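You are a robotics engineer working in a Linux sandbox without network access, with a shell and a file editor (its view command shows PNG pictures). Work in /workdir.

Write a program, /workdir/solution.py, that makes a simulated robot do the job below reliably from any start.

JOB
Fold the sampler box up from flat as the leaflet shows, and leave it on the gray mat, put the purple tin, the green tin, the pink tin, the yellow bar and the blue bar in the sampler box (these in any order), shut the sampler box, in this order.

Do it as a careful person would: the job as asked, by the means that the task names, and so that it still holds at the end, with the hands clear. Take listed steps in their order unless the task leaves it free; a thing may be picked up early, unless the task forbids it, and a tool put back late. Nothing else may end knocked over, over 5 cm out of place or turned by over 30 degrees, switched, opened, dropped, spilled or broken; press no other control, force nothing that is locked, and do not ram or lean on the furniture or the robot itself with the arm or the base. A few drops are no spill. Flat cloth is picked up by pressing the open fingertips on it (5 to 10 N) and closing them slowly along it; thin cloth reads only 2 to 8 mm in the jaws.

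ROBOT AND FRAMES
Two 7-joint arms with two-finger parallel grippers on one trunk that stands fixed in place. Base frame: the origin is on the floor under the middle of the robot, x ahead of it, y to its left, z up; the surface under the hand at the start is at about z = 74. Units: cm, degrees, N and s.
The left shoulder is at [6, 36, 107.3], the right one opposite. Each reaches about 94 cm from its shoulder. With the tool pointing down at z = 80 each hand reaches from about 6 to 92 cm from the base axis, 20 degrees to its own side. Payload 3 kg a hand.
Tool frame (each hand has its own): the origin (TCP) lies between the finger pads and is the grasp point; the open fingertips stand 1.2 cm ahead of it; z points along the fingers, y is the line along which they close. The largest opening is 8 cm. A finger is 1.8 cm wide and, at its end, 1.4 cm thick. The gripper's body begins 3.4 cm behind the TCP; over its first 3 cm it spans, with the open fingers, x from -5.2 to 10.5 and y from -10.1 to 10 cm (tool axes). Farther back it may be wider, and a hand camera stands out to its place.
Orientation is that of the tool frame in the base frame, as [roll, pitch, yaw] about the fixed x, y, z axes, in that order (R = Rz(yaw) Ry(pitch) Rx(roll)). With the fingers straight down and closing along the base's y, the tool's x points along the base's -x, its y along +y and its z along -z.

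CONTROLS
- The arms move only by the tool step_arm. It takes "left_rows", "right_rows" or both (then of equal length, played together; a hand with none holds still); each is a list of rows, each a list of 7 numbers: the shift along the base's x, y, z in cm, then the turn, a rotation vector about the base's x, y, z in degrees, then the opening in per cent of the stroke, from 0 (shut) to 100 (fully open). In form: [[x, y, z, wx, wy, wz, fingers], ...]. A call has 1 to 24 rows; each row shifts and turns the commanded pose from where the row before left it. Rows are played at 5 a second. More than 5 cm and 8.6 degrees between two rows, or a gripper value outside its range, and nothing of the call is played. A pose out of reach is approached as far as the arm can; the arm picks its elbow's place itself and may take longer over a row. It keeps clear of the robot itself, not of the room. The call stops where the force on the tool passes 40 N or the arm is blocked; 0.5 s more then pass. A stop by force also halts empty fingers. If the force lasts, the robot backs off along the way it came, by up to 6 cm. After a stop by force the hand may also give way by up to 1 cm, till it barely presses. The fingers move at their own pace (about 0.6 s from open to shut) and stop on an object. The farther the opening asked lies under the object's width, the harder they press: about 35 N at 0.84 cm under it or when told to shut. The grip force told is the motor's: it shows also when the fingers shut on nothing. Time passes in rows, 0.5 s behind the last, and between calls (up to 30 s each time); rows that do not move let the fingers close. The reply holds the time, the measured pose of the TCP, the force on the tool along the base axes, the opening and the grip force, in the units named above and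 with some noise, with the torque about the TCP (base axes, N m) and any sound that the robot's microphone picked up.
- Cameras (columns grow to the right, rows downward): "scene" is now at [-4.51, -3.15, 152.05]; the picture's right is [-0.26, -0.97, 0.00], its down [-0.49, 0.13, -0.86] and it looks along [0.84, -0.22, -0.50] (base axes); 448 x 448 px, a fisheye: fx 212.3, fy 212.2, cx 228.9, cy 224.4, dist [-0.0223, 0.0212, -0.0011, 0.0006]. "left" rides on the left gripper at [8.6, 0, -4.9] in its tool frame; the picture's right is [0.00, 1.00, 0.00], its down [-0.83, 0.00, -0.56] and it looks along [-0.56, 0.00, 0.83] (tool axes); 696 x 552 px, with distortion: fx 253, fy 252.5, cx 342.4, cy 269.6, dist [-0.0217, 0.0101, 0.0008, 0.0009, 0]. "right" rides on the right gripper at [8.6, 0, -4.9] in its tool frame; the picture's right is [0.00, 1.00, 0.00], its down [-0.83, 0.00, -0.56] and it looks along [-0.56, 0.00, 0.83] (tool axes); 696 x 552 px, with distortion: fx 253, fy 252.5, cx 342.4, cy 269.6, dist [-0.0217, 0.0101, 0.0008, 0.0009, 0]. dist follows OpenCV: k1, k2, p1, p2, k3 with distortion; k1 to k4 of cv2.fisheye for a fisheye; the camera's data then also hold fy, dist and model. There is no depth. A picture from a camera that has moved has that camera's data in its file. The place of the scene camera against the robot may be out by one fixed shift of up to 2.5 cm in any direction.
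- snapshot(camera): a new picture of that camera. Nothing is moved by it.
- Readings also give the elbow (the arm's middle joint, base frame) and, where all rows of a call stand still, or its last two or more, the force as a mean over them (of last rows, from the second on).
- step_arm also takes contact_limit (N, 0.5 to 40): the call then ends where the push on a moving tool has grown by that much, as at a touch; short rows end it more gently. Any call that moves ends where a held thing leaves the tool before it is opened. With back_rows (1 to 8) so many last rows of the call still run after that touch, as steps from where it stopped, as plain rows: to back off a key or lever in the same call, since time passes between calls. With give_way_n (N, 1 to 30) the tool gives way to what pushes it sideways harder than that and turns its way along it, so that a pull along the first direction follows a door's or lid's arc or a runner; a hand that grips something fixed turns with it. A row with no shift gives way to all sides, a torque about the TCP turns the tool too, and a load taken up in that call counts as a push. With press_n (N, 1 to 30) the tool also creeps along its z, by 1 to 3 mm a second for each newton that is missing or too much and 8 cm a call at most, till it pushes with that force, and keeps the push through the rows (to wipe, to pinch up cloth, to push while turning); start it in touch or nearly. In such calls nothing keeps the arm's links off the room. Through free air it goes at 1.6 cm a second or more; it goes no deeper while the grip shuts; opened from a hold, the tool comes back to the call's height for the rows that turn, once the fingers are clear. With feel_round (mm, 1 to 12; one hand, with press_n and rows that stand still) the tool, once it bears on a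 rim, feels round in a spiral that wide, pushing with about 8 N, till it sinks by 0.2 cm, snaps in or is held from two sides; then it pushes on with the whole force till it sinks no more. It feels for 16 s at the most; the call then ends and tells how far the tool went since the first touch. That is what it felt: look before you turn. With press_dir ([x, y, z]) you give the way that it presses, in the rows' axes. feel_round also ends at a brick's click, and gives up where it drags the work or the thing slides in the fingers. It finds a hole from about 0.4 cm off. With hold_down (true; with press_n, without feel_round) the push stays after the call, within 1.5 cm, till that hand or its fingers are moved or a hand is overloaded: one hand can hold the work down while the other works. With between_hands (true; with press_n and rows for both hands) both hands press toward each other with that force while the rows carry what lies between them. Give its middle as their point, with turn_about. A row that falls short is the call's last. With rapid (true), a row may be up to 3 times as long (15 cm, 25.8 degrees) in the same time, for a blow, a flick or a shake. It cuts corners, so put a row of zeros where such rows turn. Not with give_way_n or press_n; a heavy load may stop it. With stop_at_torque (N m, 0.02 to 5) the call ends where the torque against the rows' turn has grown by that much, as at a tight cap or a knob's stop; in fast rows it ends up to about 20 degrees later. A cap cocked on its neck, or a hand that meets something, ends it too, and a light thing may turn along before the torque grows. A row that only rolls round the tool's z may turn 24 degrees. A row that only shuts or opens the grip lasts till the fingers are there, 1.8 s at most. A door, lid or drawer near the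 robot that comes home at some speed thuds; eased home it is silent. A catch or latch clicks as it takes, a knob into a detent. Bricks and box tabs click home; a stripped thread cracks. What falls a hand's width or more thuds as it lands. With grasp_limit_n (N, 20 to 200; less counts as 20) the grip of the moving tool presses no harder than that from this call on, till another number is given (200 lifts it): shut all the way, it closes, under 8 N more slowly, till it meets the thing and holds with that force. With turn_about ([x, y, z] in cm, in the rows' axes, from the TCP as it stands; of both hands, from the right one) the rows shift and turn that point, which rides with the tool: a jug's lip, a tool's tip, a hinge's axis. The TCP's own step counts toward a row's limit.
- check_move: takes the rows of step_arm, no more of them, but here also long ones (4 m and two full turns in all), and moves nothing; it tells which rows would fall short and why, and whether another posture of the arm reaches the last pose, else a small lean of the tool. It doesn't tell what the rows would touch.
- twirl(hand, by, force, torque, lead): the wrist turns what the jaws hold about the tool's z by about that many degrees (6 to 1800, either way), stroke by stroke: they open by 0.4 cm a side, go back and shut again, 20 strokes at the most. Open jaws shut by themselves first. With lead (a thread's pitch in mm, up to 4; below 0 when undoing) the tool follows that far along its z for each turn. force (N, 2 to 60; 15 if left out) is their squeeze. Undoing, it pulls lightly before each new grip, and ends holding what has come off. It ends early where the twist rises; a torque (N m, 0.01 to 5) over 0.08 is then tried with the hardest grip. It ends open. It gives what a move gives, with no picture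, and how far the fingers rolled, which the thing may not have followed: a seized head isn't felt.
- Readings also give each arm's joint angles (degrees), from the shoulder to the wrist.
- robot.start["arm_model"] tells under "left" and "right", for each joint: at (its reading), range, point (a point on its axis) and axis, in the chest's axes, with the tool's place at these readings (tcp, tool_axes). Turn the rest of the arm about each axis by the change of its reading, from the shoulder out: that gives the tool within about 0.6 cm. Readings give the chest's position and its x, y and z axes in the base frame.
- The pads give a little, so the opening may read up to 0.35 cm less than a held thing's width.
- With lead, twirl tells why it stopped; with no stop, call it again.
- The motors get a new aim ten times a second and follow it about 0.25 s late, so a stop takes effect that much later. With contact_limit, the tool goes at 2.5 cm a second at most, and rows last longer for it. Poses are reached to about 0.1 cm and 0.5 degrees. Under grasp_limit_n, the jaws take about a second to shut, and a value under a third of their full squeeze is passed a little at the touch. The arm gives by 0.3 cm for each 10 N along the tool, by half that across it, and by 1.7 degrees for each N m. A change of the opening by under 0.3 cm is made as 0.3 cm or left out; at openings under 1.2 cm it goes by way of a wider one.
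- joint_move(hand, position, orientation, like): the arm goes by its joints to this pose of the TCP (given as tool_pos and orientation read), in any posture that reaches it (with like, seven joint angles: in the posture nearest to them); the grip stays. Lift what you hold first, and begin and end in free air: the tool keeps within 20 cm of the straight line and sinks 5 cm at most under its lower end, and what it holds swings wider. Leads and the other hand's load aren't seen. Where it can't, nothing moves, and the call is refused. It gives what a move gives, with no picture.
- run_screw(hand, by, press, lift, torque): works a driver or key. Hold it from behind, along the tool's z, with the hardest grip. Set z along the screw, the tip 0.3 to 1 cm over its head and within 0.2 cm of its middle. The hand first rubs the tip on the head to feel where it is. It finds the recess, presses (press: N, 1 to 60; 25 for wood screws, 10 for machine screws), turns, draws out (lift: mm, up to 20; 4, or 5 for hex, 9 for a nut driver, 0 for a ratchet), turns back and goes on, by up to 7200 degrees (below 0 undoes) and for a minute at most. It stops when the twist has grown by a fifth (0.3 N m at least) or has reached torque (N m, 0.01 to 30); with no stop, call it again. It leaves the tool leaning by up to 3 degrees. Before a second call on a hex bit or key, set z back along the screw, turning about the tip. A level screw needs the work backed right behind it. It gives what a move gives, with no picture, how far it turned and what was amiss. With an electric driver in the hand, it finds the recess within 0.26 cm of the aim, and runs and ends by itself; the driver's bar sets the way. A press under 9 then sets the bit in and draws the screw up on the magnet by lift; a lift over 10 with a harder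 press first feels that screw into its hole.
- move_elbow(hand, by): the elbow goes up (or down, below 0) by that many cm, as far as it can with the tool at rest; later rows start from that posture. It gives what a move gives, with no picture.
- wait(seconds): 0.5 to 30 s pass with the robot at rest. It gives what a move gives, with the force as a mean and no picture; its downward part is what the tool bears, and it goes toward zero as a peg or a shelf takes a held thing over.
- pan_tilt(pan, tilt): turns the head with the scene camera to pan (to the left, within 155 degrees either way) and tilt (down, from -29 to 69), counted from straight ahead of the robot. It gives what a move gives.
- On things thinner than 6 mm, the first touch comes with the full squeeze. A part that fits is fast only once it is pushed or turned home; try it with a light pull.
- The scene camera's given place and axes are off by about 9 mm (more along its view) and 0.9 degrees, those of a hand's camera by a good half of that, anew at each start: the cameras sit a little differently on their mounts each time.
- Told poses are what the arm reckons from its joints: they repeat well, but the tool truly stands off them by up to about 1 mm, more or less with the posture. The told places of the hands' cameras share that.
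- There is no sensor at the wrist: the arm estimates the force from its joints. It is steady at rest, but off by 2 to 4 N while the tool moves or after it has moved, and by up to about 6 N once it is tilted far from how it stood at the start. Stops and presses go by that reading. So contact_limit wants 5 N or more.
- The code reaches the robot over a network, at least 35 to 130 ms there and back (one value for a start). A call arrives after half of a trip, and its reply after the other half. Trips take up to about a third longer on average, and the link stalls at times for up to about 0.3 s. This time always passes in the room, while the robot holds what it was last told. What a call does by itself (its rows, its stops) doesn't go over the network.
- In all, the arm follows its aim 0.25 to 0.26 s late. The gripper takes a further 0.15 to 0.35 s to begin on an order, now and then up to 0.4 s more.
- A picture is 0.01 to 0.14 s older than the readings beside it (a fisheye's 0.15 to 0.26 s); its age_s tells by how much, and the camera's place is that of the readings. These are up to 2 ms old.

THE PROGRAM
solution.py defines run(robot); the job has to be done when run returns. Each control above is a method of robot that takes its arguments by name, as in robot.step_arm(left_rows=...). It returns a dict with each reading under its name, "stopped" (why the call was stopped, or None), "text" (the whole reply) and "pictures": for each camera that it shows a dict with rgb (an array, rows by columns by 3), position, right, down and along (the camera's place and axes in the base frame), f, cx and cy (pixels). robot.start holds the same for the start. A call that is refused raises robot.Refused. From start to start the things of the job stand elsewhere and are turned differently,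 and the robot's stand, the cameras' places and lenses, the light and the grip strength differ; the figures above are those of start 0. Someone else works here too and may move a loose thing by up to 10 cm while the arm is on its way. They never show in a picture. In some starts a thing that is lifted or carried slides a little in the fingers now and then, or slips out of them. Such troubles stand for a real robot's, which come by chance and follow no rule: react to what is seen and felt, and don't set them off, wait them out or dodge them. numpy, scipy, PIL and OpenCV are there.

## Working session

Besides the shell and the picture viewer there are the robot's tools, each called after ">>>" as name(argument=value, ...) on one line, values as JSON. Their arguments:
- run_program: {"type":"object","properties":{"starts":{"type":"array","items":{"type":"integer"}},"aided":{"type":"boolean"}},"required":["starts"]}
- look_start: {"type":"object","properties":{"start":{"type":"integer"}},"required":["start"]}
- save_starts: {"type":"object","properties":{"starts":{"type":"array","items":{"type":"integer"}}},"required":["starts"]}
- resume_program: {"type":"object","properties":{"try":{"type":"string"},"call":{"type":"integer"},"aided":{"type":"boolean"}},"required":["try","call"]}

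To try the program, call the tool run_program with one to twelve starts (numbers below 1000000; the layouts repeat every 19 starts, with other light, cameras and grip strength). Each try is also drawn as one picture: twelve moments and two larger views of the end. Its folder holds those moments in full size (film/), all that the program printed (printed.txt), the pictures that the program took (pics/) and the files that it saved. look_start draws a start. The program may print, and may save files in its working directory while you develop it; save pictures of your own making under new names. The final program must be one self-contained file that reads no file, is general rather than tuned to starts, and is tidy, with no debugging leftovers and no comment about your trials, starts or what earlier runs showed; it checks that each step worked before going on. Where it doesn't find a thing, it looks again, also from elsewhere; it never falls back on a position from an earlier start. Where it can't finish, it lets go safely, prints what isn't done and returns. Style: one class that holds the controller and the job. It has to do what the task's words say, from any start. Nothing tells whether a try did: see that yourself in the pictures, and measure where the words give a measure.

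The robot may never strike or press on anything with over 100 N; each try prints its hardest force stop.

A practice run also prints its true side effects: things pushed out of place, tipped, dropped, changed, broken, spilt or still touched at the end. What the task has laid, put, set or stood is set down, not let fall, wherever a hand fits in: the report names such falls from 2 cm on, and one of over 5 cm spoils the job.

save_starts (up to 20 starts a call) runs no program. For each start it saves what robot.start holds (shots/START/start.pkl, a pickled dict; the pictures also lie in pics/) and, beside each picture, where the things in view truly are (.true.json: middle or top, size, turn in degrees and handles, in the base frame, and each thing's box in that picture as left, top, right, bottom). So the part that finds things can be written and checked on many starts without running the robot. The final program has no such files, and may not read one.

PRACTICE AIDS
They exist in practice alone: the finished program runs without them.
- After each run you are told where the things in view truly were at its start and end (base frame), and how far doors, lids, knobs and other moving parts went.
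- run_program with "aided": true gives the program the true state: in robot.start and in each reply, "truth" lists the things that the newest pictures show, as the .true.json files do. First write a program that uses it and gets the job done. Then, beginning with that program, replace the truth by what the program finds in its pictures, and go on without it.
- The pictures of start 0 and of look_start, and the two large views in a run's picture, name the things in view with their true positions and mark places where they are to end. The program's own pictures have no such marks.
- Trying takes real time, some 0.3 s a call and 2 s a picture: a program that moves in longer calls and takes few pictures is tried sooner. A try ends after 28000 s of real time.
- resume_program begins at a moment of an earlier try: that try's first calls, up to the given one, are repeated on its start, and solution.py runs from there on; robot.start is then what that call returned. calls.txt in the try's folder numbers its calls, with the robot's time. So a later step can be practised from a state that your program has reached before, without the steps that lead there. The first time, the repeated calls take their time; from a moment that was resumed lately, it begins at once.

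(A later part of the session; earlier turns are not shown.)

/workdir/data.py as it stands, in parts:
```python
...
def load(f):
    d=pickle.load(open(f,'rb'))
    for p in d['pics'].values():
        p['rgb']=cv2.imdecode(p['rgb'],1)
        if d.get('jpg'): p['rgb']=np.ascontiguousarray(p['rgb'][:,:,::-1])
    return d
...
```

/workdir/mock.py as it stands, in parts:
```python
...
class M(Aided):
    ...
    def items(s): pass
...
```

```bash
cd /workdir && cat src/d_steps.py; cat vis.py; cat tr.sh
```

```text
    # ------------------------------------------------------------------ folding

    def slide_box(self, x, y):
        """Drags the box under the right hand's fingertips to a place, its lid to the right, unless it is there."""
        def error():
            return np.array([x, y, MAT_Z]) - self.origin, wrap(180 - self.state['yaw'])

        shift, twist = error()
        if np.linalg.norm(shift) < 2.2 and abs(twist) < 6:
            return
        grip = 17 if self.state['near side'] > 20 else 11.5
        self.move(left=[self.at((0, -14, 20), -90, gap=8)], right=[self.at((0, grip, 10), 0, gap=8)])
        self.look()
        self.go('right', [self.at((0, grip, 1.3), 0, step=2), self.at((0, grip, 0.45), 0, step=0.4)])
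        for _ in range(5):
            shift, twist = error()
            if np.linalg.norm(shift) < 0.8 and abs(twist) < 2.5:
                break
            (place, turned), more = self.pose('right'), 1.25 * twist + np.clip(twist, -3, 3)
            goal = self.origin + shift + turn(UP, twist) @ (place - self.origin)
            path = [dict(rows=2), dict(place=goal, turned=turn(UP, more) @ turned, step=1.0, rows=max(3, abs(more) / 2.5))]
            self.try_move(right=path, press_n=8, press_dir=[0, 0, -1])
            self.state = self.find_box([self.view('left')])
            self.look('left')
        self.rise(10, 'right')

    def pin(self, hand, y, **other):
        """Holds the blank down with open fingertips."""
        self.move(**{hand: [self.at((0, y, 10), 0, gap=8)]}, **other)
        self.look()
        self.go(hand, [self.at((0, y, 1.4), 0, step=2.5), self.at((0, y, 0.55), 0, step=0.5)])
        self.press(hand, 23)

    def lift_edge(self, hand, name, hinge, out, width, facing, first, arc):
        """Raises a flat panel by its cut edge with the back of a finger, and follows `arc` under it.

        Unless the edge stands up already, the hand feels for the card's height, and a short first stroke sets the
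        crease, so that the finger then gets under it.
        """
        def at(reach, z, **more):
            return self.at(hinge + out * reach + UP * (z + floor), facing, edge=-out, gap=0, **more)

        def start(z):
            return [at(width + 0.6, z, step=0.25), at(width + 0.1, z, step=0.25), at(width - 0.6, z, step=0.35)]

        floor, flat = 0.0, self.state[name] < 25
        self.go(hand, [at(width - 2.4, 8)])
        self.look(hand)
        if flat:
            self.go(hand, [at(width - 2.4, 2, step=2), at(width - 2.4, 0.7, step=0.7)])
            self.go(hand, [at(width - 2.4, -0.1, step=0.2), dict(rows=1)])
            floor = self.tips(hand)[2] - CARD
            self.go(hand, [at(width - 2.4, 0.8), at(width + 0.7, 0.8), at(width + 0.7, 0.55)], onward=True)
            self.note('floor %.3f' % floor)
            stroke = [at(width * cos(a) - 0.6, 0.1 + width * sin(a), step=0.33 if a < 15 else 0.5)
                      for a in np.arange(10, first + 1, 9.5)]
            self.go(hand, start(0.1) + stroke + [at(width + 0.7, width * sin(first), step=0.9), at(width + 0.7, 0.55, step=1)])
            self.note('one')
        else:
            self.go(hand, [at(width + 0.7, 8), at(width + 0.7, 2, step=2), at(width + 0.7, 0.55, step=0.7)])
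        self.go(hand, start(0.16 if flat and first < 40 else 0.35) + [at(reach, z, step=0.55) for reach, z in arc], contact_limit=16)
        self.note('two')

    def fold(self, hand, name, hinge, out, width, facing, end, hold, lean=0):
        """Raises a flat panel and bends it on to the angle `end`, from which it springs back."""
        hinge, out = np.array([*hinge, 0.0]), np.array([*out, 0.0])

        def at(angle, **more):
            radius = width - 1.1
            point = (hinge + out * (radius * cos(angle) + 0.15 * sin(angle))
                     + UP * (HINGE_Z + radius * sin(angle) - 0.15 * cos(angle)))
            return self.at(point, facing, lean * np.clip((angle - 84) / 50, 0, 1), edge=-out, **more)

        self.brace('left' if hand == 'right' else 'right', out)
        self.lift_edge(hand, name, hinge, out, width, facing, 29,
                       [(width * cos(a) - 0.5, width * sin(a) - 0.45) for a in (20, 32, 44, 56, 68)])
        self.go(hand, [at(a) for a in np.linspace(84, end - 12, 6)] + [at(end, step=0.25)])
        self.note('end')
        if hold:
            self.wait(hold)
        self.go(hand, [at(a) for a in np.linspace(end - 18, 55, 6)] + [dict(by=UP * 6)])

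    def fold_side(self, side):
        """The hand whose shoulder is farther off folds the near side, the other one the far side."""
        hand, holder, end = ('left', 'right', -1) if side > 0 else ('right', 'left', 1)
        self.pin(holder, -11.5 * end, **{hand: [self.at((13.4 * side, 5.5 * end, 10), 90 * end, gap=0)]})
        self.fold(hand, 'near side' if side > 0 else 'far side', (SIDE_X * side, 5.5 * end), (side, 0), WALL, 90 * end, 146, 4)
        self.rise(10)

    def fold_ear(self, side, end):
        """One hand clamps the side while the other sweeps its ear in and squeezes it against the side."""
        hand, holder = ('right', 'left') if end > 0 else ('left', 'right')

        def clamp(x, z, **more):
            return self.at((side * x, -5 * end, z), -90 * end, -20 * end, **more)

        def at(x, y, z=3.15, **more):
            return self.at((side * x, end * y, z), 90 * end, 12 * end, **more)

        def sweep(angle, z=3.15, **more):
            return at(SIDE_X - 3.9 * sin(angle) + 3.2, EAR_Y + 3.9 * cos(angle), z, **more)

        self.swing('right', sweep(-38, 12) if hand == 'right' else clamp(9.7, 12), ELBOW_OUT)
        self.move(**{holder: [clamp(9.7, 9, gap=4)], hand: [sweep(-38, 9, gap=5)]})
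        self.look()
        self.go(holder, [clamp(9.7, 8), clamp(9.7, 3, step=1.7)])
        self.go(holder, [clamp(9.5, 3, gap=0, rows=5), clamp(9.3, 3, rows=2)], grasp_limit_n=20)
        self.look(hand)
        self.go(hand, [sweep(-38, 8), sweep(-38, step=1.7)] + [sweep(a) for a in range(-20, 121, 14)])
        self.go(hand, [at(SIDE_X - 0.2, 3.9, rows=2), at(SIDE_X - 0.21, 3.9, gap=0.65, ramp=True, rows=6), dict(rows=5)])
        self.note('pinch')
        self.go(hand, [at(SIDE_X - 0.2, 3.9, gap=5, ramp=True, rows=4), *map(sweep, (120, 100, 80, 65)), sweep(65, 9, step=2)])
        self.go(holder, [dict(gap=3, rows=4), dict(by=UP * 6, step=2)])

    def front_edge(self, y, z, lean, toward, gap=0.7, **more):
        """The left fingers' edge toward the lid (1) or away from it (-1), at a place counted from the front wall's hinge."""
        return self.at((ROLL_X, y - WALL_Y, z), 0, -lean, edge=toward * TO_LID, gap=gap, **more)

    def front_pads(self, inner, outer, z, lean=0, **more):
        """The left pads at two places counted from the front wall's hinge; the lean turns them about the outer one."""
        half = (inner - outer) / 2
        return self.at((ROLL_X, outer + half * cos(lean) - WALL_Y, z + half * sin(lean)), 0, -lean, gap=2 * half, ramp=True, **more)

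    def hold_lid(self):
        self.go('right', [self.at((0, 16, 1.3), 90, 15, step=2), self.at((0, 16, 0.7), 90, 15, step=0.4)])
        self.press('right', 15)

    def roll_front(self):
        if self.state['top'] < 35:
            self.crease_front()
        else:
            self.catch_front()
        self.latch_front()

    def crease_front(self):
        """Raises the front wall while the right hand keeps the sides upright, creases its top and gets astride of it."""
        edge, pads, knee = self.front_edge, self.front_pads, WALL + WALL_TOP / 2
        self.swing('right', self.at((0, 6.8, 12), 90, 12), ELBOW_OUT)
        self.move(left=[self.at((ROLL_X, -18, 10), 0, gap=0)], right=[self.at((0, 6.8, 10), 90, 12, gap=0)])
        self.look()
        self.go('right', [self.at((0, 6.8, 2.4), 90, 12, step=2), self.at((0, 6.8, 1.5), 90, 12, step=0.4)])
        self.press('right', 20)
        self.lift_edge('left', 'front', np.array([ROLL_X, -WALL_Y - knee, 0]), -TO_LID, INNER + WALL_TOP / 2, 0, 48,
                       [(10.55 * cos(a) - knee, 10.55 * sin(a) - 0.85) for a in (15, 30, 45, 60)])
        self.look('left', front=42, top=17, inner=19)
        self.go('left', [edge(-2.5, 9.05, 10, 1, step=0.7), edge(0.5, 9.25, 22, 1, step=0.7), edge(2.6, 8.95, 35, 1, step=0.7)])
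        self.note('up')
        self.go('left', [edge(0.6, 6.7, 35, -1, step=0.25), edge(0.8, 5.8, 35, -1, step=0.25)])
        self.note('on')
        self.go('right', [dict(by=UP * 1.5, step=0.5), self.at((0, 16, 5), 90, 15, gap=8, step=2)])
        self.go('left', [edge(0.85, 5.2, 35, -1, step=0.2), edge(0.85, 4.6, 35, -1, step=0.2)], onward=True)
        self.note('creased')
        self.hold_lid()
        self.go('left', [edge(0.9, 6.2, 35, -1, step=0.3), pads(3.6, 2.9, 6.4, step=0.5), pads(3.9, -3.7, 6.3, rows=6)], onward=True)
        self.note('astride')
        self.go('left', [pads(3.9, -3.5, 5.0, step=0.4), pads(3.8, -2.4, 3.9, step=0.4)], onward=True, contact_limit=22)

    def catch_front(self):
        """Gets astride of a front wall that has sprung back: one finger sets it upright, the other comes down on the inner wall."""
        pads = self.front_pads
        self.move(left=[pads(1.5, -6.5, 10, 35)], right=[self.at((0, 16, 10), 90, 15, gap=8)])
        self.look()
        self.hold_lid()
        arc = [pads(7.85 - r * cos(a), -0.15 - r * cos(a), r * sin(a), 35, step=0.6) for a, r in ((33, 4.5), (50, 4.4), (65, 4.3), (78, 4.3))]
        self.go('left', [pads(1.5, -6.5, 5, 35, step=2), pads(2.5, -5.5, 2.5, 35, step=1)] + arc)
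        self.note('caught')
        self.go('left', [pads(4.3, -1, 4.3, 35, rows=4), pads(3.7, -1, 3.9, rows=12)], contact_limit=22)
        self.note('over')

    def latch_front(self):
        """Rolls the inner wall down over the ears, pinches its tabs over their slots, and pushes them home with the palm."""
        pads = self.front_pads
        self.go('left', [pads(*stop, step=0.4) for stop in ((3.3, -1.1, 2.9), (2.8, -0.5, 1.9), (2.5, -0.3, 1.2))],
                onward=True, contact_limit=22, grasp_limit_n=200)
        self.note('in')
        self.go('right', [dict(by=UP * 3, step=0.6)], onward=True)
        self.clicked = False
        for z in (1.2, 1.5, 1.8):
            self.go('left', [pads(2.5, -0.3, z, step=0.3), pads(1.1, -0.15, z, rows=5), dict(rows=4)], onward=True, grasp_limit_n=200)
            self.note('pads')
            self.go('left', [pads(1.1, -0.15, 0.85, step=0.2)], onward=True)
            self.go('left', [dict(gap=0, rows=6)], grasp_limit_n=20)
            self.note('shut')
            for _ in range(10):
                if self.clicked or self.now['left_finger_gap'] > 1.1 or self.now['left_contact_force'][2] > 34:
                    break
                self.go('left', [dict(by=-UP * 0.2, rows=2)], onward=True)
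            self.note('down')
            self.go('left', [pads(0.6, 0, 1.0, step=0.4), pads(1.6, -0.9, 1.0, rows=5)], onward=True)
            if self.clicked:
                self.press('left', 27)
                self.note('seat')
                return self.rise(10)
        raise RuntimeError('the front wall did not click home')

    def fold_lid_part(self, side, end, hold):
        """Folds a wing of the lid, or with side 0 its flap, while the left hand holds the lid down."""
        def holder(z, y=14.8, **more):
            return self.at((-1.7 * side or -2, y + (side == 0), z + 0.5), 90, -35, **more)

        edge_y = WALL_Y + WALL + LID
        hinge, out, facing = ((WING_X * side, 23.6), (side, 0), 90) if side else ((5.5, edge_y), (0, 1), 0)
        self.move(left=[holder(9, 6, gap=8)], right=[dict(rows=2), self.at((*np.add(hinge, 3.4 * np.array(out)), 9), facing, gap=0)])
        self.look('right')
        self.go('left', [holder(7.5, 12), holder(1.4, step=2.5), holder(0.55, step=0.5)])
        self.press('left', 23)
        self.fold('right', ('flap', 'near wing', 'far wing')[side], hinge, out, FLAP, facing, end, hold, lean=0 if side else 30)
        self.move(left=[holder(7.5, 12, step=2.5), holder(11, 0)], right=[dict(by=UP * 3)])

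    def under_lid(self, back, reach=2.5, **more):
        """The right fingertips under the lid's far edge, with the back wall and the lid in line at that angle."""
        far = (WALL + LID + 0.1) * np.array([cos(back), sin(back)]) + 0.15 * np.array([sin(back), -cos(back)])
        way = max(back, 45)
        y, z = far + [WALL_Y, HINGE_Z] - reach * np.array([cos(way), sin(way)]) + [0.64, -0.64]
        return self.at((0, y, z), 90, 45, **more)

    def raise_back(self):
        """Tilts the box by its front wall to get a finger under the lid, and raises the back wall with it."""
        def roll(tilt, z=1.45, **more):
            return self.at((0, -7.3 + 0.4 * (cos(tilt) - 1) - z * sin(tilt), 0.4 * sin(tilt) + z * cos(tilt)), 0, -tilt, **more)

        self.move(left=[roll(0, 10, gap=4)], right=[self.at((0, 31, 10), 90, 20, gap=2)])
        self.look()
        self.move(left=[roll(0, 8), roll(0, step=2)], right=[self.at((0, 32, 9), 90, 45), self.at((0, 32, 5), 90, 45)])
        self.go('left', [dict(gap=0, rows=7)], grasp_limit_n=25)
        self.go('left', [roll(tilt) for tilt in (4, 8, 12, 16)])
        self.go('right', [self.under_lid(23, step=1.5)])
        self.go('left', [roll(tilt) for tilt in (12, 8, 4, 0)])
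        self.press('left', 15)
        self.go('right', [self.under_lid(a, 2.5 - 0.7 * a / 90) for a in np.linspace(28, 98, 14)])
        self.note('back')
        self.go('right', [self.under_lid(a) for a in np.linspace(90, 34, 7)] + [self.by(0, 4, -1)])
        self.go('left', [dict(gap=4, rows=4), dict(by=UP * 9, step=2)])

    # ------------------------------------------------------------------ shutting

    def shut_lid(self):
        """The right hand brings the lid over and then backs the box, while the left one tucks the flap in."""
        pivot = np.array([WALL_Y, RIM_Z])

        def hold(y, z, **more):
            return self.at((0, y - 4.5 * cos(20), z - 4 * sin(20)), 0, -20, **more)

        def on_lid(angle, reach, **more):
            lift = CARD / 2 + 0.9 * abs(sin(angle - 45))
            y, z = pivot + reach * np.array([-sin(angle), cos(angle)]) + lift * np.array([cos(angle), sin(angle)])
            return self.at((0, y, z), 90, 45, **more)

        def astride(angle, flap, gap=3.5, above=0.0, **more):
            along, normal = np.array([-sin(angle), cos(angle)]), np.array([cos(angle), sin(angle)])
            jaws, outside = np.array([cos(20), sin(20)]), along * sin(flap) + normal * cos(flap)
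            inset = (CARD / 2 * (cos(flap) - 1) - 3.5 * jaws @ outside) / sin(flap)
            y, z = pivot + (LID - inset) * along + CARD / 2 * normal - jaws * gap / 2 + above * np.array([-jaws[1], jaws[0]])
            return self.at((0, y, z), 0, -20, gap=gap, ramp=True, **more)

        def behind(y, z, **more):
            return self.at((0, y + 0.74, z - 0.52), 90, 35, **more)

        slope = self.state['back'] + 0.73 * self.state['lid']
        if slope < 85:
            self.move(left=[hold(-7.3, 11, gap=8)], right=[self.under_lid(slope - 6, -2, gap=0)])
            self.look()
            slope = self.state['back'] + 0.73 * self.state['lid'] - 3
            self.move(left=[hold(-7.3, 6.8, step=2), hold(-7.3, 5.85, step=0.4)],
                      right=[self.under_lid(slope - 2, -1), self.under_lid(slope + 1, step=1.5)], grasp_limit_n=200)
            self.press('left', 10)
            self.go('right', [self.under_lid(a, 2.0) for a in np.arange(92, slope + 3, -6.5)[::-1]]
                    + [on_lid(a, 12.6) for a in (12, 18, 24, 29)])
            self.note('29')
            self.go('left', [dict(by=UP, step=0.7), hold(-13, 7.5, step=2), hold(-15, 16, gap=3.5)])
        else:
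            self.move(left=[hold(-15, 16, gap=3.5)], right=[on_lid(-35, 12.6, gap=0)], grasp_limit_n=200)
            self.look()
            self.go('right', [on_lid(a, 12.6) for a in range(-27, 30, 7)])
        self.go('right', [on_lid(36, 12.6), on_lid(43, 12.3), on_lid(50, 11.8), on_lid(56, 11), on_lid(56, 6, step=1.2)])
        self.look('left', back=90, lid=55)
        self.go('left', [astride(56, 80, above=6), astride(56, 80, above=2), astride(60, 78, step=1)])
        self.note('taken')
        self.go('right', [self.by(0, 3, 0, step=1.5), behind(10, 7, gap=8), behind(9, 4.8, step=1.5), behind(7.7, 4.8, step=0.5)])
        self.go('left', [astride(64, 88, rows=3), astride(65, 106, rows=4), dict(rows=2)])
        self.go('left', [astride(72, 104, rows=3), astride(77, 101, rows=3)], contact_limit=12)
        self.note('77')
        self.go('left', [astride(79, 100, 8, rows=8)])
        self.go('left', [astride(a, 179 - a, 8, rows=2) for a in (83, 87, 89.5)], contact_limit=12)
        self.note('down')
        self.wait(4)
        self.go('left', [dict(by=UP * 8, step=1)])
        self.go('right', [self.by(0, 2, 0, step=0.5), dict(by=UP * 10)])

"""Offline harness for the vision part (per-view pickles of Dev runs)."""
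import sys,time; sys.path.insert(0,'/workdir')
from data import *
import packer
from packer import *
from aided import TN,AB,true_box
class Fake:
    def __init__(s,d): s.d=d; s.start=d['now']
    def snapshot(s,camera): return dict(pictures={camera:s.d['pics'][camera]})
def get(run,*ns):
    """controller in the state of the first look, its views, and the first record"""
    D=[load(f'/workdir/runs/{run}/look_{n:03d}.pkl') for n in ns]; s=BoxPacker(Fake(D[0])); V=[]
    for d in D: s.robot.d=d; s.now=d['now']; V+=[s.view(h) for h in d['pics']]
    d=D[0]; s.state,s.mat,s.white,s.load=dict(d['state']),d['mat'],d['white'],d['load']
    return s,V,D[-1]
def truth(d):
    c,yaw=true_box(d['T'],d['seen'])
    return dict(x=c[0],y=c[1],yaw=yaw,**{TN[n[12:]]:t['now'] for n,t in d['T'].items() if n[12:] in TN})
def draw(s,v,state,reach=.3,z=1):
    e=s.match(v,state,reach); im=cv2.resize(v['rgb'],None,fx=z,fy=z,interpolation=cv2.INTER_CUBIC)
    for p,m,c in zip(e['pixel'],e['before_mat'],e['clear']):
        cv2.circle(im,tuple(np.int32((p+.5)*z*8-4)),10,((0,255,0) if m else (0,200,255)) if c>.5 else (255,0,0),-1,cv2.LINE_AA,3)
    return im
def crop(s,v,name,c,yaw=0):
    hsv = cv2.cvtColor(cv2.GaussianBlur(v['rgb'] / s.white[v['hand']], (0, 0), 1.0), cv2.COLOR_RGB2HSV)
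    hue, spread, least = COLOUR[name]
    mask = np.uint8((np.abs(wrap(hsv[..., 0] - hue)) < spread) & (hsv[..., 1] > least+2/(hsv[...,2]+1)))
    P=s.project(v,SHAPE[name[-3:]]@turn(UP,yaw+90).T+c-np.array([0,0,.9])); c=P.mean(0); r=np.abs(P-c).max()*1.5; z=130/r
    M=np.array([[z,0,130-z*c[0]],[0,z,130-z*c[1]]]); im=cv2.warpAffine(v['rgb'],M,(260,260),flags=cv2.INTER_CUBIC); m=cv2.warpAffine(mask,M,(260,260),flags=cv2.INTER_NEAREST)
    cv2.drawContours(im,cv2.findContours(m,cv2.RETR_LIST,1)[0],-1,(255,0,0),1)
    for p in (P-c)*z+130: cv2.circle(im,tuple(np.int32(p)),1,(0,255,0),-1)
    return im
if __name__=='__main__':
    run=sys.argv[1]; ims=[]
    for n in map(int,sys.argv[2:]):
        s,V,d=get(run,n); ims.append((draw(s,V[0],s.state) if s.mat is not None else V[0]['rgb'],f"{n} {d['tag']}"))
    sheet(ims,'/workdir/pics/t.png',min(len(ims),3 if len(ims)>4 else 2),.7)
#!/bin/bash
# short digest of a run's trace
for r in "$@"; do echo "-- $r"; grep -v "^down\|^taken\|^77\|  swing\|click\|^floor\|^one\|^end\|^pinch\|^==\|^done\|  spot\|  grip\|^two\|^up \|^on \|^pads\|^shut \|^seat\|^creased\|^astride\|^in \|^29\|^back\|MOVED sampler box \[.*tilt 1" runs/$r/trace.txt | awk '/^  look|^  calib/{bad=0; for(i=1;i<=NF;i++){ if($i~/^[0-9]+:[01]\./){split($i,a,":"); if(a[2]<0.72)bad=1} if($i=="err"&&($(i+1)^2>.12||$(i+2)^2>.12||$(i+3)^2>1))bad=1 } if(!bad)next} /^  review/{for(i=2;i<=NF&&$i~/=/;i++)s=s" "$i; next} {print substr($0,1,175)} END{print s}'; done
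```

```bash
cd /workdir && ls runs/059_start65 | head -20; tail -60 runs/059_start65/trace.txt; grep -h "tilt" runs/05[5-9]*/trace.txt | grep MOVED | head -40
```

```text
calls.txt
film
film.png
look_001.pkl
look_002.pkl
look_003.pkl
look_004.pkl
look_005.pkl
look_006.pkl
look_007.pkl
look_008.pkl
look_009.pkl
look_010.pkl
look_011.pkl
look_012.pkl
look_013.pkl
look_014.pkl
look_015.pkl
look_016.pkl
look_017.pkl
>> pack the purple tin: the purple tin was not where it had been seen
>> again: pack the purple tin t=651 #434
  spot L147 purple tin x1 misfit 0.46 at [ -1.7 -32.    0.6] err [ 0.04 -0.33 -1.69] tilt 90
  spot L148 purple tin x1 misfit 0.44 at [ -2.3 -31.8   0.6] err [ 0.69 -0.44 -1.67] tilt 90
  spot L149 purple tin x1 None None
  spot L150 purple tin x1 misfit 0.41 at [ -2.2 -32.9   0.5] err [ 0.54  0.57 -1.73] tilt 90
  spot L151 purple tin x1 misfit 0.40 at [ -2.3 -30.6   0.6] err [ 0.7  -1.69 -1.67] tilt 90
  spot L152 purple tin x1 misfit 0.36 at [ -1.5 -32.3   0.6] err [-0.15 -0.03 -1.66] tilt 90
  grip [0.  4.2 6.6]
  spot L154 purple tin x2 misfit 0.61 at [ -2.  -32.    1.7] err [ 0.37 -0.27 -0.55] tilt 90
  grip [0.  4.2 6.6]
  spot L156 purple tin x2 misfit 0.58 at [ -2.  -32.1   1.8] err [ 0.29 -0.24 -0.47] tilt 90
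  grip [0.  4.2 6.6]
  spot L158 purple tin x2 misfit 0.59 at [ -1.9 -32.    1.8] err [ 0.29 -0.27 -0.44] tilt 90
>> pack the purple tin: the purple tin was not where it had been seen
>> again: pack the purple tin t=679 #460
  spot L159 purple tin x1 misfit 0.45 at [ -1.7 -32.    0.6] err [ 0.07 -0.31 -1.69] tilt 90
  spot L160 purple tin x1 misfit 0.45 at [ -2.3 -31.9   0.6] err [ 0.68 -0.39 -1.67] tilt 90
  elbows [[ 28.  24. 128.]
 [ 18. -41. 137.]] -> [ 25.  22. 130.  18. -41. 137.] None clock: 689.2 left_tool_pos: [51.24, -16.62, 97.31] left_orientation: [179.9, 0.1, 92.2] left_contact_force: [0.3, -0.4, -0.5] left_torque: [0.07, 0.15
  spot L161 purple tin x1 None None
  spot L162 purple tin x1 misfit 0.41 at [ -2.3 -32.8   0.5] err [ 0.59  0.5  -1.73] tilt 90
  spot L163 purple tin x1 misfit 0.41 at [ -2.4 -30.6   0.6] err [ 0.77 -1.71 -1.67] tilt 90
  spot L164 purple tin x1 misfit 0.36 at [ -1.5 -32.3   0.6] err [-0.13 -0.04 -1.66] tilt 90
  grip [0.  4.2 6.6]
  spot L166 purple tin x2 misfit 0.61 at [ -2.  -32.1   1.8] err [ 0.33 -0.24 -0.48] tilt 90
  grip [0.  4.2 6.6]
  spot L168 purple tin x2 misfit 0.59 at [ -1.9 -32.    1.8] err [ 0.28 -0.27 -0.51] tilt 90
  grip [0.  4.2 6.6]
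  spot L170 purple tin x2 misfit 0.59 at [ -1.9 -32.    1.8] err [ 0.27 -0.26 -0.49] tilt 90
>> pack the purple tin: the purple tin was not where it had been seen
>> again: pack the purple tin t=709 #487
  spot L171 purple tin x1 misfit 0.45 at [ -1.7 -32.    0.6] err [ 0.06 -0.36 -1.68] tilt 90
  spot L172 purple tin x1 misfit 0.44 at [ -2.4 -31.8   0.6] err [ 0.72 -0.48 -1.67] tilt 90
  spot L173 purple tin x1 None None
  spot L174 purple tin x1 misfit 0.41 at [ -2.2 -32.8   0.5] err [ 0.56  0.53 -1.73] tilt 90
  spot L175 purple tin x1 misfit 0.41 at [ -2.4 -30.6   0.6] err [ 0.75 -1.68 -1.67] tilt 90
  spot L176 purple tin x1 misfit 0.37 at [ -1.5 -32.3   0.6] err [-0.16 -0.03 -1.67] tilt 90
  grip [0.  4.2 6.6]
  spot L178 purple tin x2 misfit 0.61 at [ -1.9 -32.    1.8] err [ 0.28 -0.26 -0.49] tilt 90
  grip [0.  4.2 6.6]
  spot L180 purple tin x2 misfit 0.60 at [ -1.9 -32.    1.8] err [ 0.27 -0.27 -0.47] tilt 90
  grip [0.  4.2 6.6]
  spot L182 purple tin x2 misfit 0.59 at [ -2.  -32.1   1.7] err [ 0.34 -0.23 -0.56] tilt 90
>> pack the purple tin: the purple tin was not where it had been seen
>> again: pack the purple tin t=737 #513
  spot L183 purple tin x1 misfit 0.46 at [ -1.7 -32.    0.6] err [ 0.06 -0.34 -1.68] tilt 90
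  spot L184 purple tin x1 misfit 0.44 at [ -2.4 -31.9   0.6] err [ 0.76 -0.42 -1.67] tilt 90
  elbows [[ 28.  24. 129.]
 [ 18. -40. 137.]] -> [ 24.  21. 130.  18. -40. 137.] None clock: 747.3 left_tool_pos: [51.23, -16.58, 97.27] left_orientation: [179.7, -0.1, 91.9] left_contact_force: [0.3, 0.6, 0.4] left_torque: [0.03, 0.0, 
  spot L185 purple tin x1 None None
  spot L186 purple tin x1 misfit 0.40 at [ -2.2 -32.8   0.5] err [ 0.54  0.49 -1.73] tilt 90
  grip [0.  4.2 6.6]
  spot L188 purple tin x2 misfit 0.58 at [ -1.9 -32.    1.9] err [ 0.23 -0.31 -0.37] tilt 90
  grip [0.  4.2 6.6]
  spot L190 purple tin x2 misfit 0.59 at [ -2.  -32.1   1.7] err [ 0.31 -0.21 -0.53] tilt 90
  grip [0.  4.2 6.6]
  spot L192 purple tin x2 misfit 0.59 at [ -2.  -32.1   1.7] err [ 0.31 -0.23 -0.52] tilt 90
>> pack the purple tin: the purple tin was not where it had been seen
>> Not done: "pack the purple tin" and the steps after it (it did not work in 8 tries).
  MOVED pink tin [ 4.1 -4.7  0. ] tilt 0 t=131
  MOVED pink tin [6.1 0.9 0. ] tilt 0 t=175
  MOVED sampler box [0.  0.3 1.9] tilt 15 t=424
  MOVED sampler box [-0.2 -0.6 -1.8] tilt 1 t=427
  MOVED sampler box [-0.1  0.5  2. ] tilt 16 t=417
  MOVED sampler box [ 0.1 -0.5 -1.9] tilt 1 t=420
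  MOVED blue bar [-4.1 -4.2  0. ] tilt 0 t=538
  MOVED sampler box [0.1 0.3 2.2] tilt 16 t=438
  MOVED sampler box [ 0.1 -0.3 -1.8] tilt 1 t=441
  MOVED sampler box [-0.1  0.3  2. ] tilt 16 t=472
  MOVED sampler box [ 0.2 -0.4 -1.9] tilt 1 t=476
  MOVED sampler box [ 0.3 -4.7  0. ] tilt 0 t=283
  MOVED sampler box [0.  0.3 2. ] tilt 15 t=507
  MOVED sampler box [ 0.1 -0.4 -1.9] tilt 1 t=510
  MOVED sampler box [-0.1  0.4  2.1] tilt 16 t=417
  MOVED sampler box [ 0.1 -0.5 -1.9] tilt 1 t=420
  MOVED sampler box [-0.1  0.2  2.1] tilt 16 t=438
  MOVED sampler box [ 0.1 -0.4 -1.8] tilt 1 t=442
  MOVED sampler box [-0.1  0.2  2. ] tilt 16 t=410
  MOVED sampler box [ 0.1 -0.4 -1.9] tilt 1 t=413
  MOVED sampler box [-0.1  0.2  2.1] tilt 16 t=415
  MOVED sampler box [ 0.  -0.5 -1.8] tilt 1 t=418
  MOVED sampler box [0.  0.3 2. ] tilt 16 t=408
  MOVED sampler box [ 0.1 -0.4 -1.8] tilt 1 t=411
  MOVED sampler box [-0.1  0.3  2.1] tilt 16 t=412
  MOVED sampler box [ 0.1 -0.5 -1.9] tilt 1 t=415
  MOVED sampler box [0.  0.2 2. ] tilt 16 t=427
  MOVED sampler box [ 0.1 -0.5 -1.8] tilt 1 t=430
  MOVED green tin [1.  2.9 0. ] tilt 0 t=453
  MOVED green tin [0.5 1.5 0. ] tilt 0 t=454
  MOVED sampler box [0.1 0.3 2. ] tilt 15 t=411
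  MOVED sampler box [ 0.  -0.4 -1.7] tilt 1 t=414
  MOVED sampler box [0.  0.4 2.1] tilt 16 t=426
  MOVED sampler box [ 0.1 -0.3 -1.9] tilt 1 t=429
  MOVED sampler box [0.  0.3 2.1] tilt 16 t=435
  MOVED sampler box [ 0.  -0.3 -2. ] tilt 1 t=438
  MOVED sampler box [0.  0.3 2. ] tilt 16 t=422
  MOVED sampler box [ 0.  -0.4 -1.9] tilt 1 t=426
```

```bash
cd /workdir && python3 vis.py 059_start65 114 115 120 121 122 123 && grep -n "purple\|STOP" runs/059_start65/trace.txt | head -20; cat data.py; python3 -c "
from data import *
d=load('runs/059_start65/look_121.pkl')
for n,t in d['T'].items():
    if 'tin' in n or 'bar' in n or 'board' in n or 'box' not in n: print(t)
"
```

```text
72:  STOP t=273 #177 stopped in row 9 (left hand): the held thing left the tool; the commanded pose is now the measured one
155:== pack the purple tin t=554 #349
156:  spot L111 purple tin x1 misfit 0.07 at [ -1.8 -32.7   0.6] err [ 0.11 -0.05 -0.37] tilt 0
158:  spot L113 purple tin x2 misfit 0.04 at [ -1.7 -32.6   1. ] err [-0.01 -0.12  0.06] tilt 0
160:  STOP t=569 #360 stopped in row 1 (left hand): the held thing left the tool; the commanded pose is now the measured one
162:>> pack the purple tin: stopped in row 1 (left hand): the held thing left the tool; the commanded pose is now the measured one
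163:>> again: pack the purple tin t=572 #362
164:  spot L114 purple tin x1 misfit 0.45 at [ -1.7 -32.    0.6] err [ 0.02 -0.34 -1.68] tilt 90
165:  spot L115 purple tin x1 misfit 0.44 at [ -2.4 -31.8   0.6] err [ 0.7  -0.44 -1.67] tilt 90
166:  spot L116 purple tin x1 None None
167:  spot L117 purple tin x1 misfit 0.41 at [ -2.2 -32.8   0.5] err [ 0.54  0.49 -1.73] tilt 90
168:  spot L118 purple tin x1 misfit 0.40 at [ -2.4 -30.6   0.6] err [ 0.77 -1.7  -1.67] tilt 90
170:  spot L120 purple tin x2 misfit 0.56 at [ -2.  -32.2   1.7] err [ 0.33 -0.13 -0.59] tilt 90
172:  spot L122 purple tin x2 misfit 0.59 at [ -2.  -32.1   1.8] err [ 0.31 -0.24 -0.49] tilt 90
174:  spot L124 purple tin x2 misfit 0.59 at [ -2.  -32.1   1.7] err [ 0.35 -0.2  -0.59] tilt 90
175:>> pack the purple tin: the purple tin was not where it had been seen
176:>> again: pack the purple tin t=600 #386
177:  spot L125 purple tin x1 misfit 0.45 at [ -1.8 -32.    0.6] err [ 0.1  -0.32 -1.69] tilt 90
178:  spot L126 purple tin x1 misfit 0.45 at [ -2.4 -31.8   0.6] err [ 0.73 -0.44 -1.67] tilt 90
179:  spot L127 purple tin x1 None None
import pickle,glob,cv2,numpy as np
def load(f):
    d=pickle.load(open(f,'rb'))
    for p in d['pics'].values():
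        p['rgb']=cv2.imdecode(p['rgb'],1)
        if d.get('jpg'): p['rgb']=np.ascontiguousarray(p['rgb'][:,:,::-1])
    return d
def looks(run): return sorted(glob.glob(f'/workdir/runs/{run}/look_*.pkl'))
def sheet(items,out,cols=4,scale=.5):
    ims=[]
    for im,t in items:
        im=cv2.resize(im,None,fx=scale,fy=scale,interpolation=cv2.INTER_AREA); im=np.ascontiguousarray(im[:,:,::-1]); cv2.putText(im,t,(3,12),0,.42,(0,255,255),1); ims.append(im)
    h=max(i.shape[0] for i in ims); w=max(i.shape[1] for i in ims)
    ims=[cv2.copyMakeBorder(i,0,h-i.shape[0],0,w-i.shape[1],0) for i in ims]
    while len(ims)%cols: ims.append(np.zeros_like(ims[0]))
    cv2.imwrite(out,np.vstack([np.hstack(ims[i:i+cols]) for i in range(0,len(ims),cols)]))
{'name': 'gray mat', 'top': [57.1, -6.0, 74.0], 'size': [89.0, 39.0], 'yaw': -90.0}
{'name': 'purple tin', 'centre': [58.8, 23.4, 77.2], 'size': [4.2, 4.2, 1.8], 'yaw': -166.0, 'tilt': 90, 'foot_top_z': [74.2, 80.2]}
{'name': 'green tin', 'centre': [55.3, -13.6, 75.2], 'size': [4.2, 4.2, 1.8], 'yaw': 145.0, 'tilt': 0, 'foot_top_z': [74.3, 76.1]}
{'name': 'pink tin', 'centre': [61.8, -13.1, 75.2], 'size': [4.2, 4.2, 1.8], 'yaw': 146.0, 'tilt': 0, 'foot_top_z': [74.3, 76.1]}
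{'name': 'yellow bar', 'centre': [52.8, -7.6, 75.2], 'size': [3.6, 5.2, 1.8], 'yaw': -88.0, 'tilt': 0, 'foot_top_z': [74.3, 76.1]}
{'name': 'blue bar', 'centre': [63.4, -7.3, 75.2], 'size': [3.6, 5.2, 1.8], 'yaw': -88.0, 'tilt': 0, 'foot_top_z': [74.3, 76.1]}
{'name': 'cream prep board', 'centre': [53.6, 32.0, 74.5], 'size': [14.0, 26.0, 1.0], 'yaw': -125.0, 'tilt': 0, 'foot_top_z': [74.0, 75.0]}
{'name': 'guest towel', 'centre': [74.6, -55.3, 75.9], 'corners': [[63.6, -66.2, 74.7], [73.4, -66.3, 74.8], [85.9, -52.2, 74.3], [67.4, -44.6, 75.3]], 'top_z': 79.4, 'own_corners': [[69.0, -44.4, 74.3], [67.4, -58.2, 75.9], [63.6, -66.2, 74.7], [76.4, -45.6, 79.0]], 'lies_open': 0.33}
```

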